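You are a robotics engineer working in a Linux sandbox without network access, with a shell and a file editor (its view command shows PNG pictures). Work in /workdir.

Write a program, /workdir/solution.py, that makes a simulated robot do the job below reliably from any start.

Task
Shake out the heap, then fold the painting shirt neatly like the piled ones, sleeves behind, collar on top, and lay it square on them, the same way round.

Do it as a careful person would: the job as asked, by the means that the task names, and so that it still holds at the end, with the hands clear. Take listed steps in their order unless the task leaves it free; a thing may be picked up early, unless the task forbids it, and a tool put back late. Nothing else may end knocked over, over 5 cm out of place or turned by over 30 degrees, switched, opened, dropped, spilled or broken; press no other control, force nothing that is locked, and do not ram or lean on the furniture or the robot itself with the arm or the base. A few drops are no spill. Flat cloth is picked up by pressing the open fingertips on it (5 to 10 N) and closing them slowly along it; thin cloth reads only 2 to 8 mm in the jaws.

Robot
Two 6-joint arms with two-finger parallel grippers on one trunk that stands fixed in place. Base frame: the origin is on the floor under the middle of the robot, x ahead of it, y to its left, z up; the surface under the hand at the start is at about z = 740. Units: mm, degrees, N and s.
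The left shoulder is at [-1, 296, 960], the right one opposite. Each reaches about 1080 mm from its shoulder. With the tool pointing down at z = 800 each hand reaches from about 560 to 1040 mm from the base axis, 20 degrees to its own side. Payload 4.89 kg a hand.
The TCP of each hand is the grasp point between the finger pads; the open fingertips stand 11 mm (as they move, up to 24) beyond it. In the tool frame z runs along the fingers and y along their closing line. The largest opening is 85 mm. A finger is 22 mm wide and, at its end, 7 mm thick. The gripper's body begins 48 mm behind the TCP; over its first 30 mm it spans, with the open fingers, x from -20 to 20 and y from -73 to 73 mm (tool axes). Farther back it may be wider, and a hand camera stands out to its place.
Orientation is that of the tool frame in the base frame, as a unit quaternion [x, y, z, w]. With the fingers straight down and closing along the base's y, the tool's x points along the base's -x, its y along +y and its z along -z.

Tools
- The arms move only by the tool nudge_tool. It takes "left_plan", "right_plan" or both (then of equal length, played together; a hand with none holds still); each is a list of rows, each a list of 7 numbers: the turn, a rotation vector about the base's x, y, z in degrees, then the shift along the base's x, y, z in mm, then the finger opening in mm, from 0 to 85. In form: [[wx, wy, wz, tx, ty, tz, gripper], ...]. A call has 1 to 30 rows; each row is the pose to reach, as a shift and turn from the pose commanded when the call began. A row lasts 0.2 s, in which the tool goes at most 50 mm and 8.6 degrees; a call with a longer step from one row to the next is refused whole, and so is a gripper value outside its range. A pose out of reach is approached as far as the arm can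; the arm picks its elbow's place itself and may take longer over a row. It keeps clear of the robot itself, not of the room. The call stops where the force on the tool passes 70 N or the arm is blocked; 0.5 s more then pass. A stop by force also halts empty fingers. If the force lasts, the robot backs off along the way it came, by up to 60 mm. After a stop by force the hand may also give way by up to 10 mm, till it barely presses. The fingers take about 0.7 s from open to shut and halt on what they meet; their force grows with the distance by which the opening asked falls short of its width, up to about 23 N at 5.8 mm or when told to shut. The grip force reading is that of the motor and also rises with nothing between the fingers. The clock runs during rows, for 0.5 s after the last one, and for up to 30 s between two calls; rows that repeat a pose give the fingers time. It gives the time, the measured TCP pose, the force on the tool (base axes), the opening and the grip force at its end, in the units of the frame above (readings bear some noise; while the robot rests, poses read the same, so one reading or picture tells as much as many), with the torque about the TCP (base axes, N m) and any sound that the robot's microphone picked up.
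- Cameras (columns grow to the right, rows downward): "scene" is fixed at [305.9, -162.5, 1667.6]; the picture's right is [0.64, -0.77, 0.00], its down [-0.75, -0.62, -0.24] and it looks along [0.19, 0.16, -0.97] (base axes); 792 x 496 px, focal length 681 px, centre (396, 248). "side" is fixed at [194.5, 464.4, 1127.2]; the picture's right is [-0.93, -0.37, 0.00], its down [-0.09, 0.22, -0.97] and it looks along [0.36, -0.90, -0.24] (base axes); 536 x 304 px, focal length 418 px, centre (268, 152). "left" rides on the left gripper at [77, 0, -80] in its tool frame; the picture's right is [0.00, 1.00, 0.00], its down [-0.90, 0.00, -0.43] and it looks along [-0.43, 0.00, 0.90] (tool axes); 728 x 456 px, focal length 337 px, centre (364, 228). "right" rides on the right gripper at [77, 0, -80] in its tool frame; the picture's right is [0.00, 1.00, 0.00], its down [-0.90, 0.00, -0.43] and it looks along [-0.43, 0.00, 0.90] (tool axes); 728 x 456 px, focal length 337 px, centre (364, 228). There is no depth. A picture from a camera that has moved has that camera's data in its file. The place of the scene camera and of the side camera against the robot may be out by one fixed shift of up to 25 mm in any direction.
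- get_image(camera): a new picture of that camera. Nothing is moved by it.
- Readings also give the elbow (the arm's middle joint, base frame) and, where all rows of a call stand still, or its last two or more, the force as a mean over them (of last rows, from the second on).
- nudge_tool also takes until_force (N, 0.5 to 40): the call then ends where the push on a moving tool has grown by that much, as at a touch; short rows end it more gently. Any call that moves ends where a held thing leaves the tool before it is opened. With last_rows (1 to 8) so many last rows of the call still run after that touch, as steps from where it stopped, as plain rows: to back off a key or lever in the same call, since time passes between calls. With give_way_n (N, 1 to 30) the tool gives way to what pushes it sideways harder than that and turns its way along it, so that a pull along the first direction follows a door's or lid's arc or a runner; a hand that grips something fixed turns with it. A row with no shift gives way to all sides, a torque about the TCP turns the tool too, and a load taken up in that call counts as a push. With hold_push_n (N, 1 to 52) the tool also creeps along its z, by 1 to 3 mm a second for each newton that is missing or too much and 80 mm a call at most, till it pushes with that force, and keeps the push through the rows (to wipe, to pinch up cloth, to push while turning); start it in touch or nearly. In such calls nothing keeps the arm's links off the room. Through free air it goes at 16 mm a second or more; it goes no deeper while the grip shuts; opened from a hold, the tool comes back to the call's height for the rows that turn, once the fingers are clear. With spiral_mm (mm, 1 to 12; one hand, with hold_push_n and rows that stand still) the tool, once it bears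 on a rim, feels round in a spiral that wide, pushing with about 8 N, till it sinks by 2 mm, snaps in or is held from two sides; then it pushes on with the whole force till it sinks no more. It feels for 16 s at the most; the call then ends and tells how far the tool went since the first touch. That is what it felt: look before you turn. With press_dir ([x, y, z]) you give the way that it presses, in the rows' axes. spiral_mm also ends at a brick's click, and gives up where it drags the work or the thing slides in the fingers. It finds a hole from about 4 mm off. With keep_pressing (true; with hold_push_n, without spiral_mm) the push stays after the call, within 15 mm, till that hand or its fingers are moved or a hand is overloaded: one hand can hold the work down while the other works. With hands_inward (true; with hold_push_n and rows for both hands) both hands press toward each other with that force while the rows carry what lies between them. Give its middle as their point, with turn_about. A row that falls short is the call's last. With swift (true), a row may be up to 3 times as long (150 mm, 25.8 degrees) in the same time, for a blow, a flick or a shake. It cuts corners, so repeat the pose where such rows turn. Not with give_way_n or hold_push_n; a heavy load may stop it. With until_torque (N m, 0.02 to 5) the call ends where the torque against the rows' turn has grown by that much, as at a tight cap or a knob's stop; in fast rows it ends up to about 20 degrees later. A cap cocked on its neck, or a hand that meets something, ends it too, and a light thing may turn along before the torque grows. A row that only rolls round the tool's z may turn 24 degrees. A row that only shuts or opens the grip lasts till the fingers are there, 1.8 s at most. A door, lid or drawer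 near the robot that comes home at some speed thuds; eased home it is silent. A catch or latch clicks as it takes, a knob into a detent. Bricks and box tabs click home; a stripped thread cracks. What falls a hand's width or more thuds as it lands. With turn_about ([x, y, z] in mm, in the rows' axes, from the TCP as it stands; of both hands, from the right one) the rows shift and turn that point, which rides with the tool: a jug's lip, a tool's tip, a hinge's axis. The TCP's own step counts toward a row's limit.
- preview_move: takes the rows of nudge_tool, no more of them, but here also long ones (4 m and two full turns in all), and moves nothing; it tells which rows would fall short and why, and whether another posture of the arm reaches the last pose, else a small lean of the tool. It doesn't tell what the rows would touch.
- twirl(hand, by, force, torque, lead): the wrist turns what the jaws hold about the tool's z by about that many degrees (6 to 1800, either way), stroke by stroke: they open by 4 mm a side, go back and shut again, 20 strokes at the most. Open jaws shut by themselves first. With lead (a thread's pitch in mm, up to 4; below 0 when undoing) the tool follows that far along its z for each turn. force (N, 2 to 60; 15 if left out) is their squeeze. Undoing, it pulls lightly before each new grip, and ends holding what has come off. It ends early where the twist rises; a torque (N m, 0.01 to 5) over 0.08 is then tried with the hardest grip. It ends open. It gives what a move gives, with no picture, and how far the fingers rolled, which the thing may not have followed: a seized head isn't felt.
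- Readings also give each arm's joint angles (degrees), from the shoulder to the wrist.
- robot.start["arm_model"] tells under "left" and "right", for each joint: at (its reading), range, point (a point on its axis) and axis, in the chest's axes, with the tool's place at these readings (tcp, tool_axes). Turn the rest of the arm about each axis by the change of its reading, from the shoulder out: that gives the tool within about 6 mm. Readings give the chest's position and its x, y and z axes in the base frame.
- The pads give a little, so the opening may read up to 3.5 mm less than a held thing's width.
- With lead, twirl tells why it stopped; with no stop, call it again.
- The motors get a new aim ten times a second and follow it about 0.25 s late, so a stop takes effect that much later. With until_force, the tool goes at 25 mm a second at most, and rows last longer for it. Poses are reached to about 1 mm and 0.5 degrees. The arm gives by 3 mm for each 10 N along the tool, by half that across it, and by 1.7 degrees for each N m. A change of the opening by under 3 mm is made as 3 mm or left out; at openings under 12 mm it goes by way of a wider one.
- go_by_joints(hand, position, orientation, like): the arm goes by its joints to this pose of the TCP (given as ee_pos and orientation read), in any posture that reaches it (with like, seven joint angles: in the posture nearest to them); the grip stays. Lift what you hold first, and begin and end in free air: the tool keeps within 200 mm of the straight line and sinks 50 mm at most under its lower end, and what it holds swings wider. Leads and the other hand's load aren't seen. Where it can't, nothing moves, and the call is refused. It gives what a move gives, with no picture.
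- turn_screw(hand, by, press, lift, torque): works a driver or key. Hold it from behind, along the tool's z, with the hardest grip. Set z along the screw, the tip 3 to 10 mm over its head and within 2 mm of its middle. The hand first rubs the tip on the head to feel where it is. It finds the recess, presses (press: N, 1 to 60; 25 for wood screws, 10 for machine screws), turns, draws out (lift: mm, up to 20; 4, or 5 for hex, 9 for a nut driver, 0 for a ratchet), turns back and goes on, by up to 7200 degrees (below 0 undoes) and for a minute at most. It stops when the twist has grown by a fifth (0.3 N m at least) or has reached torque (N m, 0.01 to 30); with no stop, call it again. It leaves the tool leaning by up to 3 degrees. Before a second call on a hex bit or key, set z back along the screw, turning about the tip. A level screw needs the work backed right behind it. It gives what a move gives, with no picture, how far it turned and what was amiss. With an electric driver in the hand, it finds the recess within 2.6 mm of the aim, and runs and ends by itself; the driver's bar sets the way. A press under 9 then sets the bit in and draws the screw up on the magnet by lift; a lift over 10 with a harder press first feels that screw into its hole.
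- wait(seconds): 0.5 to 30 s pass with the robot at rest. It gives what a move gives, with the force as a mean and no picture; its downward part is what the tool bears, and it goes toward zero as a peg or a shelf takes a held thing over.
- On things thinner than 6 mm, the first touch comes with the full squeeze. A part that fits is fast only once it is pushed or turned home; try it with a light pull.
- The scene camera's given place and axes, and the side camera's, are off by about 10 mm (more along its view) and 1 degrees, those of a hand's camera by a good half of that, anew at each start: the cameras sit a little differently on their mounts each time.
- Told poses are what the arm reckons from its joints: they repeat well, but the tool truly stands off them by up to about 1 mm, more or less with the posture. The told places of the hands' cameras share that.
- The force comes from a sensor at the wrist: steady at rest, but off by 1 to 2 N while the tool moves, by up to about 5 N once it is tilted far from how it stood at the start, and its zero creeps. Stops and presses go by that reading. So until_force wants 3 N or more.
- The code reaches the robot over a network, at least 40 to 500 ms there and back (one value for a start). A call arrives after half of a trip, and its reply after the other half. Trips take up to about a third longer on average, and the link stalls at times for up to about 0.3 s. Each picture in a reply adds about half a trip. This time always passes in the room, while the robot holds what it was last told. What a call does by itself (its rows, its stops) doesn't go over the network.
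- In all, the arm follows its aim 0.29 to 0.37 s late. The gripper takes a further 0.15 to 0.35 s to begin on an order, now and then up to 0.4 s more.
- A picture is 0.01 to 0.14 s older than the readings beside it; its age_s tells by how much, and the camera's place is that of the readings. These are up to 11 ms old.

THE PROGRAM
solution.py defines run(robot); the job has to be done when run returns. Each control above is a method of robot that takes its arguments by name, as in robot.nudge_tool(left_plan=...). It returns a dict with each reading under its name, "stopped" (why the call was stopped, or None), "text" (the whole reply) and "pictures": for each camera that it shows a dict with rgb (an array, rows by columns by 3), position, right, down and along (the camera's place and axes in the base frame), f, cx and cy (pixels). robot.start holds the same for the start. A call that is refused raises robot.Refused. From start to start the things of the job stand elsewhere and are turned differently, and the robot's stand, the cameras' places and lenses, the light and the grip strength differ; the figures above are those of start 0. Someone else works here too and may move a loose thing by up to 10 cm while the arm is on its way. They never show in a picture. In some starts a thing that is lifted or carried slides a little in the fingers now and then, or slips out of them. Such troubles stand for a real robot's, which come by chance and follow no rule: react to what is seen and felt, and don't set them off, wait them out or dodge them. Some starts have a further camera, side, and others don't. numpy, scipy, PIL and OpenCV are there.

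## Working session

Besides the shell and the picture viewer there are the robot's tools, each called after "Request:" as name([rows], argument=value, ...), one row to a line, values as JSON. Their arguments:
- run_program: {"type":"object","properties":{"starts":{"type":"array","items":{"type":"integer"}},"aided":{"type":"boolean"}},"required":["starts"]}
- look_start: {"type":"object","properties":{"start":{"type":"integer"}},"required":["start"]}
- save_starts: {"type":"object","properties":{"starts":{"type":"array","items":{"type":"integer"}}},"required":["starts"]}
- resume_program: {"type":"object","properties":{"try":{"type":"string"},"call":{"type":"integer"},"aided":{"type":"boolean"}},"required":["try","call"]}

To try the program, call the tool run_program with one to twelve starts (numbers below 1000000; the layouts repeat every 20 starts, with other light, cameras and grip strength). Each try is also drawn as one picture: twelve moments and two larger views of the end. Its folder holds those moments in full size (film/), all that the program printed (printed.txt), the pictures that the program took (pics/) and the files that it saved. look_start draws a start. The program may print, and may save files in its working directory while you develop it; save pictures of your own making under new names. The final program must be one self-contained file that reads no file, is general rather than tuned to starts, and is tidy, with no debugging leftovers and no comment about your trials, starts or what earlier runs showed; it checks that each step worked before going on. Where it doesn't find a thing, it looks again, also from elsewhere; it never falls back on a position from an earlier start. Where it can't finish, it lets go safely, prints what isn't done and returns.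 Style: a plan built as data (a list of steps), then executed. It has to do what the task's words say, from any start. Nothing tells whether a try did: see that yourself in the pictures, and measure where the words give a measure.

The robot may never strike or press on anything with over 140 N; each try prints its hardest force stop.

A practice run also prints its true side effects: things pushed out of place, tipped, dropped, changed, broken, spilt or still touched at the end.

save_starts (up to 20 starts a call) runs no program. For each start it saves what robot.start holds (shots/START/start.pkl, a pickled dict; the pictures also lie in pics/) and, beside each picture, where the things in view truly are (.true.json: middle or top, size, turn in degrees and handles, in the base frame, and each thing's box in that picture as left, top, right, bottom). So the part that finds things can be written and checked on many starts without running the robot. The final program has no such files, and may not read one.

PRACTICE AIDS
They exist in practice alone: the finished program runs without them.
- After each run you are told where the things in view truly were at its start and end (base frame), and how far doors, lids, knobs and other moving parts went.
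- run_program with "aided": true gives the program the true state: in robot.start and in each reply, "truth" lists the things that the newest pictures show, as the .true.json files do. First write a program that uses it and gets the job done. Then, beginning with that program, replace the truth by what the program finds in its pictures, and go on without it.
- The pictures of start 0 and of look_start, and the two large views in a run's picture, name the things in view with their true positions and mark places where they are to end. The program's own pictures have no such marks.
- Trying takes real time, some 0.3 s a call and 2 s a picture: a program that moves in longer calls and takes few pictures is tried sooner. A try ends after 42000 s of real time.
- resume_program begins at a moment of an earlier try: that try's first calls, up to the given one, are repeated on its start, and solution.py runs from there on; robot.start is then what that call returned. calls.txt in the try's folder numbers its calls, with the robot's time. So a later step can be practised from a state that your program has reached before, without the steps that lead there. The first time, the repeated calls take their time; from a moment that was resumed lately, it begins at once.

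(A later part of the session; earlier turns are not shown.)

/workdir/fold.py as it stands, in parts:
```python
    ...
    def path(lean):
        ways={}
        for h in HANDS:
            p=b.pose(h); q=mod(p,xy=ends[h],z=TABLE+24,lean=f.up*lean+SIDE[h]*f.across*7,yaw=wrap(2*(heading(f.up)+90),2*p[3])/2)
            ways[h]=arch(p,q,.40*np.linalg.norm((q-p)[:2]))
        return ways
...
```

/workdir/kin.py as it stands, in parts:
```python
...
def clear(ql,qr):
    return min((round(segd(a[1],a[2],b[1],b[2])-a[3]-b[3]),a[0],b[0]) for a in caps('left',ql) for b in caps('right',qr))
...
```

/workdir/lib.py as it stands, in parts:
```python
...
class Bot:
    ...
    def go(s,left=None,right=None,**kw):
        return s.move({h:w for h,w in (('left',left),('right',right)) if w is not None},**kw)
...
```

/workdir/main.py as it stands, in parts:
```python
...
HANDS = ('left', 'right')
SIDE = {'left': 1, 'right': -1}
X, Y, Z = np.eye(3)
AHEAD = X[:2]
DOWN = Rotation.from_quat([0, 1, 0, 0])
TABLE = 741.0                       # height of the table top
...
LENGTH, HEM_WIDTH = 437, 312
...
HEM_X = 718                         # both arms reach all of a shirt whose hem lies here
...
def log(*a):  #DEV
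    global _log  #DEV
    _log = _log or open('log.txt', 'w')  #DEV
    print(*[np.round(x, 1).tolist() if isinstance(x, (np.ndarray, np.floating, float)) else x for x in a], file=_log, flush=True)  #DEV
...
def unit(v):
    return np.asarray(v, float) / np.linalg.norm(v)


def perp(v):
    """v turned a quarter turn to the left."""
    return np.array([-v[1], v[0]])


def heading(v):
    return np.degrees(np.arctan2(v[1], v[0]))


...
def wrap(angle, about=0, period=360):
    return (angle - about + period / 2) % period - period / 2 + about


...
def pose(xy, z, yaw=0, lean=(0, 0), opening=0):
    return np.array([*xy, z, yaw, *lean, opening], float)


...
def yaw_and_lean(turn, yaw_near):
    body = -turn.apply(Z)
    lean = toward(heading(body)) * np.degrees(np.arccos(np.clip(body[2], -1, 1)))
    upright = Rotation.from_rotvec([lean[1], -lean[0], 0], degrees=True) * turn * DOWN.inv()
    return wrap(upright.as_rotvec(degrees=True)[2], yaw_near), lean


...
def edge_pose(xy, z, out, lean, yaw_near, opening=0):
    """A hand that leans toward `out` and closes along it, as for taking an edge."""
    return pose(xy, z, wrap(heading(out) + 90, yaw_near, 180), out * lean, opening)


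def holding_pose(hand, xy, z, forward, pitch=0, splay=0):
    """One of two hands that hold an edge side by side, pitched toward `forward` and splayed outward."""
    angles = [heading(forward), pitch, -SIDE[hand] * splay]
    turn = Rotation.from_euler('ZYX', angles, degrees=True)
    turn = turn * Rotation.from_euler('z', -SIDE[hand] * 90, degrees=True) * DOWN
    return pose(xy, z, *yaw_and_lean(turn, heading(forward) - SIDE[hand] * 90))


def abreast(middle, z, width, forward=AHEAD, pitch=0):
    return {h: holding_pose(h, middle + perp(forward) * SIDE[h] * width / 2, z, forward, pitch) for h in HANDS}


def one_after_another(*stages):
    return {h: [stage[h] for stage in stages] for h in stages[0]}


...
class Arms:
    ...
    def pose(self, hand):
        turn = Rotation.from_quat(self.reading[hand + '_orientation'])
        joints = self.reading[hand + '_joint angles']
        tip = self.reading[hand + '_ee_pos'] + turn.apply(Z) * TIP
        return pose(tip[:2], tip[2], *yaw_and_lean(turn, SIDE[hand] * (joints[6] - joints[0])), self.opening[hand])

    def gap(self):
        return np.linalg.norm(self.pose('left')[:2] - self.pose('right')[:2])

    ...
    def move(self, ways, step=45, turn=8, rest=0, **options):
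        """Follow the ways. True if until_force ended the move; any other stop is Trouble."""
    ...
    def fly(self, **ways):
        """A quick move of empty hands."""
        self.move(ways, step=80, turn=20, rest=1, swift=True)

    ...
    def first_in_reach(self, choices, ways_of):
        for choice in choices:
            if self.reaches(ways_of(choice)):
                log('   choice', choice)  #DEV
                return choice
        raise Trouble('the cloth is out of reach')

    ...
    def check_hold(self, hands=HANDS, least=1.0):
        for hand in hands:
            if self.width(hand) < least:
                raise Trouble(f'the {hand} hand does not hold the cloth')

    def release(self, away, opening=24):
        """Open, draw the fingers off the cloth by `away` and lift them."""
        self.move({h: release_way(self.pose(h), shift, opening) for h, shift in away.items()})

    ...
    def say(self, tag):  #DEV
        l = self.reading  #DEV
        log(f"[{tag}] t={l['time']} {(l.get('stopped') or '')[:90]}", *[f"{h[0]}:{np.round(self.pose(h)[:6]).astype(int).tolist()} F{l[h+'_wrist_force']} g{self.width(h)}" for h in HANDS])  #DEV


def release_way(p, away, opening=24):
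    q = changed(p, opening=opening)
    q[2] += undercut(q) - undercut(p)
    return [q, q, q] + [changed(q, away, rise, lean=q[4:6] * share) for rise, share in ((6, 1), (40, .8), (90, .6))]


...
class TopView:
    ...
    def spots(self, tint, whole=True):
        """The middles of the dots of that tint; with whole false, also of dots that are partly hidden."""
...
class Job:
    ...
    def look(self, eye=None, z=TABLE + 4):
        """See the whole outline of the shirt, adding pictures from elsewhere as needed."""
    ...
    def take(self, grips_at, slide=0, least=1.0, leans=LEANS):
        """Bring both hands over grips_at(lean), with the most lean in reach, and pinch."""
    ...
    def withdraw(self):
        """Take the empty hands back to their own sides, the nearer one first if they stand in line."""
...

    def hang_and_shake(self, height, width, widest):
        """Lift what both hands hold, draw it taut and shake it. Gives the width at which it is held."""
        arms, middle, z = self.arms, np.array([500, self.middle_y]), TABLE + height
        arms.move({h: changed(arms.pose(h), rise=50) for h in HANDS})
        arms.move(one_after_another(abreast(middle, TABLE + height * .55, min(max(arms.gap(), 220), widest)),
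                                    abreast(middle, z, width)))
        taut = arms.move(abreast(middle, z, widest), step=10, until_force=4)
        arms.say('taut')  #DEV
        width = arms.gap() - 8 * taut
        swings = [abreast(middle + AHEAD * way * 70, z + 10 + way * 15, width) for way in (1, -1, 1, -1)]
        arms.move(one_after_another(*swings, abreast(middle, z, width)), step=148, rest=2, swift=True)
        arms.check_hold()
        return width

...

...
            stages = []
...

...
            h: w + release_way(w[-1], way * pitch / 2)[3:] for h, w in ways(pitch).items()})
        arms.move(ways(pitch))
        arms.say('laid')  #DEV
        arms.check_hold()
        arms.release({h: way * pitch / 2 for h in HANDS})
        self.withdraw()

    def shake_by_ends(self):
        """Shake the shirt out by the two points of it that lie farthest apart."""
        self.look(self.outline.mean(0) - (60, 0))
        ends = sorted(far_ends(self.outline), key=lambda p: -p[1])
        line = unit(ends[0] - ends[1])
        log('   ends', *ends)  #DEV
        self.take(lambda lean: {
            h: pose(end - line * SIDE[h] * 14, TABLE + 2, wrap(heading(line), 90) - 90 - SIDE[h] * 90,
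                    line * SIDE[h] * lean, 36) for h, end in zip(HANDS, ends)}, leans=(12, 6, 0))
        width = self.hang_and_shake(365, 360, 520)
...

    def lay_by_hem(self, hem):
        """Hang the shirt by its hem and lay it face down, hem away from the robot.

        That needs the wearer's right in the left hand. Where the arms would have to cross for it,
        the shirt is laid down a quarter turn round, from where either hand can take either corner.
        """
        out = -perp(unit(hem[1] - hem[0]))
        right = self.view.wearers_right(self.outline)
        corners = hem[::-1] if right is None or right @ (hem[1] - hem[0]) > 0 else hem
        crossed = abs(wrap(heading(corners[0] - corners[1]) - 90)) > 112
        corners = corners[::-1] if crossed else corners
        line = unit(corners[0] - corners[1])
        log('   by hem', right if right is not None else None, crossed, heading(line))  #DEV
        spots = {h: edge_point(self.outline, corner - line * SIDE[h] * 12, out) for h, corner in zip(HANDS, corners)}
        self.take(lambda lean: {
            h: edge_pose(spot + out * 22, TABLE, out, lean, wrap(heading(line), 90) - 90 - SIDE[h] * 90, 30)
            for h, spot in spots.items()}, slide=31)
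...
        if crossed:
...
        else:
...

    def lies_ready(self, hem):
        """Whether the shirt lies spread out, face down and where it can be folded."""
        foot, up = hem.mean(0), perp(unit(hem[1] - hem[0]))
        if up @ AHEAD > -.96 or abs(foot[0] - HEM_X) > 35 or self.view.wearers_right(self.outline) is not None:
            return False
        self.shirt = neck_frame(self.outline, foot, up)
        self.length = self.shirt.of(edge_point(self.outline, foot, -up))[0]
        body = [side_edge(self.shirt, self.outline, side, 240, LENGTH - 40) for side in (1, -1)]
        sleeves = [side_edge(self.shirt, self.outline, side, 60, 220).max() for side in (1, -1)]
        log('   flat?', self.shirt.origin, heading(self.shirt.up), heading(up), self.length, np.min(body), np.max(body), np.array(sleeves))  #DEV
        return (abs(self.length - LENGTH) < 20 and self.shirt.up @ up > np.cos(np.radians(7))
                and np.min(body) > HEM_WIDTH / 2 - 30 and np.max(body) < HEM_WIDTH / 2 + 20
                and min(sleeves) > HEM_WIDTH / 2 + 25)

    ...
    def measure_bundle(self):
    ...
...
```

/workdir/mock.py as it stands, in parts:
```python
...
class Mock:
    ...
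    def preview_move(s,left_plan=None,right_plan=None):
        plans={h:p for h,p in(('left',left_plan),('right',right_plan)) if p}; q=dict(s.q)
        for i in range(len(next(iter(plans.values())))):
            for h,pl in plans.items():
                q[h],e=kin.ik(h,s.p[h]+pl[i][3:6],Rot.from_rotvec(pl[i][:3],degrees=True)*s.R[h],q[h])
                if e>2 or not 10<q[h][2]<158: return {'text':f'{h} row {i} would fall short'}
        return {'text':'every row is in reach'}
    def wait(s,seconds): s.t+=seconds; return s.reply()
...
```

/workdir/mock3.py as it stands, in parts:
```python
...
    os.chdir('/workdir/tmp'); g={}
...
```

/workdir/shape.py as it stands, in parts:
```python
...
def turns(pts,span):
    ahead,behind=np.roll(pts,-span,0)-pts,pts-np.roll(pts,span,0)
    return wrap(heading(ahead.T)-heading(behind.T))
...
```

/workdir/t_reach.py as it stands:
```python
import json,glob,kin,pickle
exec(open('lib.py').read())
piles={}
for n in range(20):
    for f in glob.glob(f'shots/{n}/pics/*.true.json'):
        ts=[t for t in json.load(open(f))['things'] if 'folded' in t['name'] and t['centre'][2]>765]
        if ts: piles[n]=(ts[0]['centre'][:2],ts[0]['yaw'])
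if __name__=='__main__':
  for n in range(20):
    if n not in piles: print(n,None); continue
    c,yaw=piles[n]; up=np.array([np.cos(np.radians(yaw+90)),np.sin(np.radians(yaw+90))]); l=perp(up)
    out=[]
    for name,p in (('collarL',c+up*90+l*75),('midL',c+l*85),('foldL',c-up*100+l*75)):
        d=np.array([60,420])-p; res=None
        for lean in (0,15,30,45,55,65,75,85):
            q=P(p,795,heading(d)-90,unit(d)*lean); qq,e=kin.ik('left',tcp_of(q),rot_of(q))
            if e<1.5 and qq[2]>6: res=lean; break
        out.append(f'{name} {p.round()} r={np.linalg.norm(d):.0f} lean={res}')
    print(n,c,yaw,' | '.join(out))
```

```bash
                return self.set_pile(dots)
        raise Trouble('the pile is not to be seen')

    def laying_ways(self, held, short, pitches, splays):
        """The hands' ways that lay the hanging bundle `short` mm off its place on the pile."""
        pile, ways = self.pile, {}
        diagonal = unit(pile.at(FOLDED_LENGTH, FOLDED_WIDTH) - pile.origin)
        for hand, (u, v) in held.items():
            hanging = self.length - u
            end = pile.at(u + 4, v) + diagonal * short
            ways[hand] = [
                holding_pose(hand, end - pile.up * (hanging + 8) * back, self.pile_top + 14 + hanging * up, pile.up,
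                             np.interp(back, (.1, 1), pitches[hand][::-1]), splays[hand])
                for back, up in ((1, 1.15), (1, .97), (.7, .83), (.4, .56), (.15, .22), (.05, .04), (0, 0))]
        return ways

    def stack(self):
        """Hang the bundle by the corners of its collar end and lay it face up on the pile.

        Where the left arm cannot reach that far, it lets go short of the place and the right hand
        draws the bundle home along its diagonal.
        """
        arms, shirt = self.arms, self.shirt
        self.look_at_pile()
        spots = {h: shirt.at(52, SIDE[h] * (side_edge(shirt, self.outline, SIDE[h], 50, 90).mean() - 15)) for h in HANDS}
        outs = {h: unit(shirt.up + .2 * SIDE[h] * shirt.across) for h in HANDS}
        self.take(lambda lean: {h: edge_pose(spots[h] + outs[h] * 27, TABLE, outs[h], lean, -SIDE[h] * 90, 44)
                                for h in HANDS}, slide=27, least=4)
        held = {h: shirt.of(arms.pose(h)[:2]) for h in HANDS}
        hanging = self.length - 52
        arms.move({h: [holding_pose(h, shirt.at(u + hanging * on, v), TABLE + hanging * up, -shirt.up, pitch, 10)
                       for on, up, pitch in ((.3, .6, -20), (.7, .95, -6), (.9, 1.45, 0))]
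                   for h, (u, v) in held.items()}, step=30)
        gap = arms.gap()
        arms.move({h: changed(arms.pose(h), shirt.across * SIDE[h] * 16) for h in HANDS}, step=4, until_force=3)
        arms.say('taut')  #DEV
        for hand in HANDS:
            held[hand][1] += SIDE[hand] * max(0, arms.gap() - gap - 8) / 2
        arms.check_hold(least=4)

        def ways(choice):
            short, first_pitch, left_pitch, left_splay = choice
            pitches = {'left': (min(first_pitch, left_pitch), left_pitch), 'right': (first_pitch, 42)}
            return self.laying_ways(held, short, pitches, {'left': left_splay, 'right': 10})

        def away(hand, choice):
            return self.pile.up * (30 if hand == 'right' else choice[2] * .7)

        choices = [(0, 25, 42, 10), (0, 40, 42, 10), (0, 25, 35, 20), (0, 40, 40, 25), (0, 25, 28, 30), (0, 20, 20, 40)]
        choices += [(short, 20, 8, 45) for short in range(0, 260, 20)]
        choice = arms.first_in_reach(choices, lambda choice: {
            h: way + release_way(way[-1], away(h, choice))[3:] for h, way in ways(choice).items()})
        chosen = ways(choice)
        arms.move({h: way[0] for h, way in chosen.items()}, step=30, rest=2)
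        arms.check_hold(least=4)
        arms.picture()  #DEV
        arms.move({h: way[1:] for h, way in chosen.items()}, step=25)
        arms.say('laid')  #DEV
        arms.picture()  #DEV
        if choice[0]:
            arms.release({'left': away('left', choice)})
            arms.picture()  #DEV
            arms.move({'right': ways((0, *choice[1:]))['right'][-1]}, step=15)
            arms.release({'right': away('right', choice)})
        else:
            arms.release({h: away(h, choice) for h in HANDS})
        arms.fly(left=pose((480, 0), 980, opening=85))
        self.park_left()

    def inspect(self):
        old = self.pile
        near = old.at(FOLDED_LENGTH / 2, 0)
        self.arms.fly(right=eye_pose(np.r_[max(near[0], 330), near[1], self.pile_top + 400], lean=(22, 0)))
        picture = self.arms.picture()
        view = TopView(self.mount, self.pile_top + 15).add(picture)
        for row in view.dot_rows(): log('   dots', old.of(row.mean(0)), wrap(heading(row[3] - row[0]) + 90 - heading(old.up)))  #DEV
        grid = np.stack(np.meshgrid(np.arange(-60, 290, .7), np.arange(175, -175, -.7), indexing='ij'), -1)  #DEV
        xy = (old.origin - old.up * grid[..., :1] + old.across * grid[..., 1:] - MAP_ORIGIN).astype(np.float32)  #DEV
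        im = np.clip(cv2.remap(view.rgb, xy[..., 0], xy[..., 1], cv2.INTER_LINEAR)[..., ::-1], 0, 255).astype(np.uint8).copy()  #DEV
        cv2.rectangle(im, (int(80.5 / .7), int(60 / .7)), (int(269.5 / .7), int(289 / .7)), (255, 0, 0), 1); cv2.imwrite('final.jpg', im)  #DEV
        self.arms.fly(right=eye_pose(np.r_[near + old.up * 230 + old.across * 60, self.pile_top + 150], heading(old.up), old.up * 72)); self.arms.picture()  #DEV

    def clear_hands(self):
        self.arms.fly(**PARKED)


PLAN = [
    ('find the pile', Job.find_pile, ()),
    ('shake the shirt out and spread it face down', Job.spread_out, ()),
    ('fold in the left side', Job.fold_side, (1,)),
    ('fold in the right side', Job.fold_side, (-1,)),
    ('fold the hem up to the collar', Job.fold_in_half, ()),
    ('lay the shirt on the pile', Job.stack, ()),
    ('check the pile', Job.inspect, ()),
    ('clear the hands', Job.clear_hands, ()),
]


def run(robot):
    job = Job(robot)
    for name, action, arguments in PLAN:
        log('==', name, job.arms.reading['time'])  #DEV
        try:
            action(job, *arguments)
        except Trouble as trouble:
            log('TROUBLE', trouble)  #DEV
            print(f'Not done: {name} ({trouble})')
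            return
EOF
cat > mock3.py <<'EOF'
from mock import *
import kin
from t_reach import piles
def poly(p):
    import cv2
    im=np.zeros((1700,1100),np.uint8); cv2.fillPoly(im,[(np.array(p)+[0,900]).astype(np.int32)],1)
    return (max(cv2.findContours(im,cv2.RETR_EXTERNAL,cv2.CHAIN_APPROX_NONE)[0],key=len)[:,0]-[0,900]).astype(float)
def load(src='/workdir/main.py'):
    os.chdir('/workdir/tmp'); g={}
    exec(compile(open(src).read(),'solution.py','exec'),g); return g
def job(g,n,states,start=1):
    m=Mock(start); m.held=7; J=g['Job'](m); states=list(states)
    c,yaw=piles[n] if isinstance(n,int) else n; up=g['toward'](yaw+90)
    J.pile=g['Frame'](np.array(c)+up*114.5,up); J.pile_top=775
    J.middle_y=max(0,max(J.pile.at(u,94)[1] for u in (0,229))+265)
    class V:
        right=None
        def wearers_right(s,o): return s.right
    def look(eye=None,z=0):
        J.park_left(); e=np.array((325,J.middle_y) if eye is None else eye,float)
        J.arms.fly(right=g['eye_pose'](np.r_[np.clip(e,(250,-350),(480,220)),1271]))
        o,r=states.pop(0) if len(states)>1 else states[0]
        J.outline=g['evenly'](o.astype(float)+[0,J.middle_y]); J.view=V(); J.view.right=r
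    J.look=look
    def pile_dots(eye,near=None):
        J.arms.fly(right=eye); return None,np.array([[*J.pile.at(155.5,v),775] for v in (40,13,-13,-40)])
    J.pile_dots=pile_dots
    return m,J
HEAP=poly([(360,-22),(470,-60),(500,-130),(478,-215),(380,-190),(330,-110)])
FIRST=poly([(565,150),(565,-150),(380,-150),(340,-230),(325,-220),(325,220),(340,230),(380,150)])
QUARTER=poly([(335,-58),(645,-58),(645,100),(680,180),(490,230),(300,180),(335,100)])
B=lambda **k: synth(-1,c=(498,0),**k)
FLAT=[(B(),None),(B(clip=(95,999)),None),(B(clip=(95,95)),None),(B(clip=(95,95),umax=228),None)]
EOF
sed -i "s/max(s.g\[h\],3.5)/max(s.g[h],getattr(s,'held',3.5))/; s/return s.reply('force' if until_force else None)/return s.reply('as much as was asked' if until_force else None)/; s/f.name not in('move','go','fly')/f.name not in('move','go','fly','run')/" mock.py
python3 - <<'EOF'
import sys; sys.path.insert(0,'/workdir')
from mock3 import *
g=load()
m,J=job(g,1,[(HEAP,None),(HEAP,None),(FIRST,np.array([0,-1.])),(QUARTER,None)]+FLAT)
J.arms.fly(**g['PARKED'])
for name,a,args in g['PLAN'][1:]:
    if a.__name__=='inspect': continue
    print('==',name,round(m.t)); a(J,*args)
EOF
grep -v '^\[' tmp/log.txt | cut -c1-200
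```

```text
== shake the shirt out and spread it face down 2
   hem None 3.6
   ends [360.9, -22.9] [477.4, -214.0]
   choice 12
   choice 0
   hem [[564.4, -149.0], [564.5, 148.8]] 0.2
   by hem [0.0, -1.0] True 90.0
   choice 35
   preview right row 0 would fall short
   preview right row 0 would fall short
   preview right row 0 would fall shortTraceback (most recent call last):
  File "<stdin>", line 8, in <module>
  File "solution.py", line 661, in spread_out
  File "solution.py", line 633, in lay_by_hem
  File "solution.py", line 594, in trail
  File "solution.py", line 228, in first_in_reach
    for i in tips:
        ^^^^^^^^^^
Trouble: the cloth is out of reach
```

```bash
cd /workdir && python3 - <<'EOF'
s=open('main.py').read()
a=s.index('    def trail('); e=s.index('    def shake_by_ends')
s=s[:a]+'''    def trail(self, start, end, width, first_pitch, last_pitches):
        """Lay the hanging shirt down: the hands go from `start` down to `end`, leaning the way they go."""
        arms, start, end = self.arms, np.array(start, float), np.array(end, float)
        way = unit((end - start)[:2])
        forward = np.abs(way)
        sign = way @ forward

        def ways(last_pitch):
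            stages = []
            for on, down, turned in ((0, 0, 0), (.14, .11, 0), (.77, .79, .5), (.93, .94, 1), (1, 1, 1)):
                place = start + (end - start) * (on, on, down)
                pitch = sign * (first_pitch + (last_pitch - first_pitch) * turned)
                stages.append(abreast(place[:2], place[2], width, forward, pitch))
            return one_after_another(*stages)

        pitch = arms.first_in_reach(last_pitches, lambda pitch: {
            h: w + release_way(w[-1], way * pitch / 2)[3:] for h, w in ways(pitch).items()})
        arms.move(ways(pitch))
        arms.say('laid')  #DEV
        arms.check_hold()
        arms.release({h: way * pitch / 2 for h in HANDS})
        self.withdraw()

'''+s[e:]
s=s.replace("self.trail(np.array([340, self.middle_y]), -AHEAD, AHEAD, width, 365, 345, (0,), 25)","self.trail((685, self.middle_y, TABLE + 365), (340, self.middle_y, TABLE + 25), width, 20, (0,))")
a=s.index("        width = self.hang_and_shake(LENGTH + 25"); e=s.index('    def lies_ready')
s=s[:a]+'''        height, y = LENGTH + 25, self.middle_y
        width = self.hang_and_shake(height, HEM_WIDTH - 50, HEM_WIDTH - 20)
        if crossed:
            self.trail((465, y + 130, TABLE + height), (465, y - 70, TABLE + 10), width, 20, (38, 30, 22))
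        else:
            self.trail((HEM_X - LENGTH - 13, y, TABLE + height), (HEM_X - 8, y, TABLE + 10), width, 0, (38, 33, 28, 22))

'''+s[e:]
open('main.py','w').write(s)
EOF
sed -i 's/^QUARTER=.*/QUARTER=poly([(310,-78),(620,-78),(620,100),(650,180),(465,230),(280,180),(310,100)])/' mock3.py
cat > t_dry.py <<'EOF'
import sys; sys.path.insert(0,'/workdir')
from mock3 import *
g=load()
m,J=job(g,1,[(HEAP,None),(HEAP,None),(FIRST,np.array([0,-1.])),(QUARTER,None)]+FLAT)
J.arms.fly(**g['PARKED'])
for name,a,args in g['PLAN'][1:]:
    if a.__name__=='inspect': continue
    print('==',name,round(m.t)); a(J,*args)
print(m.t)
EOF
python3 t_dry.py; grep -v '^\[' tmp/log.txt | cut -c1-200
```

```text
== shake the shirt out and spread it face down 2
call 24 spread_out:664 lay_by_hem:637 trail:599 {'right roll': (12, [600, -85, 770]), 'right room': (13, (('shelf', 'cam'), [600, 122, 1226]))}
call 25 spread_out:664 lay_by_hem:637 trail:602 release:249 {'right reach': (10, [600, -104, 783]), 'right roll': (10, [600, -104, 783])}
call 31 spread_out:664 lay_by_hem:631 take:545 {'left roll': (13, [450, 230, 1014])}
call 32 spread_out:664 lay_by_hem:631 take:555 {'arms': (11, (('w1', 'grip'), 5))}
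== fold in the left side 96
== fold in the right side 118
== fold the hem up to the collar 140
== lay the shirt on the pile 160
call 76 stack:798 {'arms': (-9, (('w2', 'upper'), 22))}
call 77 stack:801 {'arms': (-11, (('w2', 'upper'), 1))}
== clear the hands 192
194.39999999999992
   hem None 3.6
   ends [360.9, -22.9] [477.4, -214.0]
   choice 12
   choice 0
   hem [[564.4, -149.0], [564.5, 148.8]] 0.2
   by hem [0.0, -1.0] True 90.0
   choice 35
   choice 38
   hem [[310.8, -77.2], [619.2, -77.2]] 0.1
   by hem None False -0.0
   choice 35
   choice 38
   hem [[716.5, -156.7], [716.9, 156.4]] 0.1
   flat? [280.8, 0.1] 180.0 179.9 437.2 155.1 157.1 [223.5, 223.7]
   side 1 [123.6, 222.3] [424.3, 157.1]
   choice 35
   choice 35
   edge [94, 94, 94, 94, 95, 95, 95, 95, 95, 95, 95, 95, 95]
   side -1 [123.2, -222.4] [424.5, -156.9]
   choice 35
   choice 35
   edge [95, 95, 95, 95, 94, 94, 94, 94, 94, 94, 94, 94, 94]
   choice 35
   choice 35
   bundle [280.5, 0.2] 180.0 225.5 [[94, 94, 94, 94, 94, 94, 94, 94, 95], [95, 95, 95, 95, 95, 95, 95, 95, 95]]
   pile [519.1, -543.4] 16.0 775.0
   choice 35
   preview left row 0 would fall short
   preview left row 0 would fall short
   preview left row 7 would fall short
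   preview left row 9 would fall short
   preview left row 9 would fall short
   choice (0, 20, 20, 40)
```

```bash
cd /workdir && python3 - <<'EOF'
s=open('main.py').read()
a=s.index('def holding_pose('); e=s.index('def one_after_another')
s=s[:a]+'''def holding_pose(hand, xy, z, forward, pitch=0, splay=0, rolls=CAMERAS_OUT):
    """One of two hands that hold an edge side by side, pitched toward `forward` and splayed outward."""
    turn = Rotation.from_euler('ZYX', [heading(forward), pitch, -SIDE[hand] * splay], degrees=True)
    turn = turn * Rotation.from_euler('z', rolls[hand], degrees=True) * DOWN
    return pose(xy, z, *yaw_and_lean(turn, heading(forward) + rolls[hand]))


def abreast(middle, z, width, rolls, forward=AHEAD, pitch=0):
    return {h: holding_pose(h, middle + perp(forward) * SIDE[h] * width / 2, z, forward, pitch, 0, rolls)
            for h in HANDS}


def rolls_for(first_turn, last_turn=0):
    """Which way round the hands take an edge, so that their wrists can follow as the pair turns."""
    mean = (first_turn + last_turn) / 2
    return CAMERAS_OUT if abs(mean) < 20 else dict.fromkeys(HANDS, -90 * np.sign(mean))


'''+s[e:]
s=s.replace("X, Y, Z = np.eye(3)\n","CAMERAS_OUT = {'left': -90, 'right': 90}    # yaws of two hands side by side that close along x\nX, Y, Z = np.eye(3)\n")
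s=s.replace("def hang_and_shake(self, height, width, widest):","def hang_and_shake(self, rolls, height, width, widest):")
s=s.replace("min(max(arms.gap(), 220), widest)),\n                                    abreast(middle, z, width)))","np.clip(arms.gap(), 220, widest), rolls),\n                                    abreast(middle, z, width, rolls)))")
s=s.replace("abreast(middle, z, widest)","abreast(middle, z, widest, rolls)").replace("z + 10 + way * 15, width)","z + 10 + way * 15, width, rolls)").replace("*swings, abreast(middle, z, width))","*swings, abreast(middle, z, width, rolls))")
s=s.replace("def trail(self, start, end, width,","def trail(self, rolls, width, start, end,").replace("place[2], width, forward, pitch)","place[2], width, rolls, forward, pitch)")
a=s.index("        log('   ends'"); e=s.index('    def lay_by_hem')
s=s[:a]+'''        turn = wrap(heading(line) - 90)
        rolls = rolls_for(turn)
        log('   ends', *ends)  #DEV
        self.take(lambda lean: {h: pose(end - line * SIDE[h] * 14, TABLE + 2, turn + rolls[h], line * SIDE[h] * lean, 36)
                                for h, end in zip(HANDS, ends)}, leans=(12, 6, 0))
        width = self.hang_and_shake(rolls, 365, 360, 520)
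        self.trail(rolls, width, (685, self.middle_y, TABLE + 365), (340, self.middle_y, TABLE + 25), 20, (0,))

'''+s[e:]
a=s.index("        self.take(lambda lean: {\n            h: edge_pose(spot + out * 22, TABLE, out, lean, wrap(heading"); e=s.index('    def lies_ready')
s=s[:a]+'''        turn = wrap(heading(line) - 90)
        rolls = rolls_for(turn, 90 * crossed)
        self.take(lambda lean: {h: edge_pose(spot + out * 22, TABLE, out, lean, turn + rolls[h], 30)
                                for h, spot in spots.items()}, slide=31)
        width = self.hang_and_shake(rolls, LENGTH + 25, HEM_WIDTH - 50, HEM_WIDTH - 20)
        y, high, low = self.middle_y, TABLE + LENGTH + 25, TABLE + 10
        if crossed:
            self.trail(rolls, width, (465, y + 130, high), (465, y - 70, low), 20, (38, 30, 22))
        else:
            self.trail(rolls, width, (HEM_X - LENGTH - 13, y, high), (HEM_X - 8, y, low), 0, (38, 33, 28, 22))

'''+s[e:]
open('main.py','w').write(s)
s=open('mock.py').read()
s=s.replace("        return {'text':'every row is in reach'}","            if kin.clear(q['left'],q['right'])[0]<0: return {'text':f'arms meet row {i} short'}\n        return {'text':'every row is in reach'}")
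open('mock.py','w').write(s)
EOF
python3 t_dry.py; cat > t_dry2.py <<'EOF'
import sys; sys.path.insert(0,'/workdir')
from mock3 import *
g=load()
for n in map(int,sys.argv[1:]):
    m,J=job(g,n,FLAT[3:]); J.arms.fly(**g['PARKED']); J.look(); J.shirt=g['Frame'](np.array([280,J.middle_y]),(-1,0)); J.measure_bundle()
    ch=[]; g['log']=lambda *a: ch.append(a[1]) if a[0].strip()=='choice' else None
    try: J.stack()
    except g['Trouble'] as t: print('trouble',t)
    print(n,piles[n],ch,flush=True)
EOF
(python3 t_dry2.py 0 1 2 3 4 5 6 7 8 9 > tmp/a.txt &  python3 t_dry2.py 10 11 12 13 14 15 16 17 18 19 > tmp/b.txt; wait); cat tmp/a.txt tmp/b.txt | cut -c1-200
```

```text
== shake the shirt out and spread it face down 2
call 30 spread_out:673 lay_by_hem:641 take:562 {'arms': (11, (('w1', 'grip'), 5))}
== fold in the left side 92
== fold in the right side 114
== fold the hem up to the collar 136
== lay the shirt on the pile 156
call 11 stack:810 {'arms': (8, (('grip', 'sh'), 1))}
call 12 stack:814 release:256 {'left straight': (-4, [461, -475, 902])}
0 ([446.0, -648.0], -104.0) [35, (120, 20, 8, 45)]
trouble the cloth is out of reach
1 ([409.0, -575.0], -74.0) [35]
2 ([403.0, -513.0], -56.0) [35, (0, 25, 42, 10)]
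call 12 stack:819 release:256 {'left straight': (-4, [451, -448, 908])}
3 ([382.0, -560.0], -75.0) [35, (0, 40, 40, 25)]
call 12 stack:819 release:256 {'left straight': (0, [451, -363, 821])}
4 ([355.0, -460.0], -85.0) [35, (0, 40, 42, 10)]
call 12 stack:814 release:256 {'left straight': (-4, [475, -449, 902])}
5 ([466.0, -688.0], -114.0) [35, (200, 20, 8, 45)]
call 11 stack:810 {'arms': (12, (('grip', 'sh'), 1))}
6 ([372.0, -481.0], -102.0) [35, (0, 20, 20, 40)]
call 11 stack:810 {'arms': (11, (('grip', 'sh'), 1))}
7 ([356.0, -473.0], -92.0) [35, (0, 40, 40, 25)]
call 12 stack:819 release:256 {'left straight': (14, [468, -400, 908])}
8 ([394.0, -504.0], -80.0) [35, (0, 25, 35, 20)]
trouble the cloth is out of reach
9 ([329.0, -493.0], -82.0) [35]
call 12 stack:819 release:256 {'left straight': (13, [483, -419, 905])}
10 ([385.0, -490.0], -105.0) [35, (0, 20, 20, 40)]
11 ([405.0, -538.0], -121.0) [35, (80, 20, 8, 45)]
12 ([400.0, -414.0], -95.0) [35, (0, 25, 35, 20)]
call 10 stack:807 {'arms': (14, (('cam', 'upper'), 21))}
call 11 stack:810 {'arms': (10, (('cam', 'upper'), 1))}
13 ([356.0, -520.0], -69.0) [35, (0, 40, 42, 10)]
14 ([369.0, -368.0], -78.0) [35, (0, 25, 42, 10)]
15 ([408.0, -458.0], -80.0) [35, (0, 25, 35, 20)]
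trouble the cloth is out of reach
16 ([416.0, -637.0], -98.0) [35]
trouble the cloth is out of reach
17 ([358.0, -544.0], -75.0) [35]
trouble the cloth is out of reach
18 ([400.0, -629.0], -80.0) [35]
trouble the cloth is out of reach
19 ([374.0, -635.0], -118.0) [35]Traceback (most recent call last):
  File "/workdir/t_dry.py", line 8, in <module>
    print('==',name,round(m.t)); a(J,*args)
                                 ~^^^^^^^^^
  File "solution.py", line 804, in stack
  File "solution.py", line 235, in first_in_reach
    score=np.abs(edge).max()/12+np.sum(np.square(splay))/30**2+((width-308)/35)**2
    ^^^^^^^^^^^^^^^^^^^^^^^^^^^^^^^^^^^^^^
Trouble: the cloth is out of reach
```

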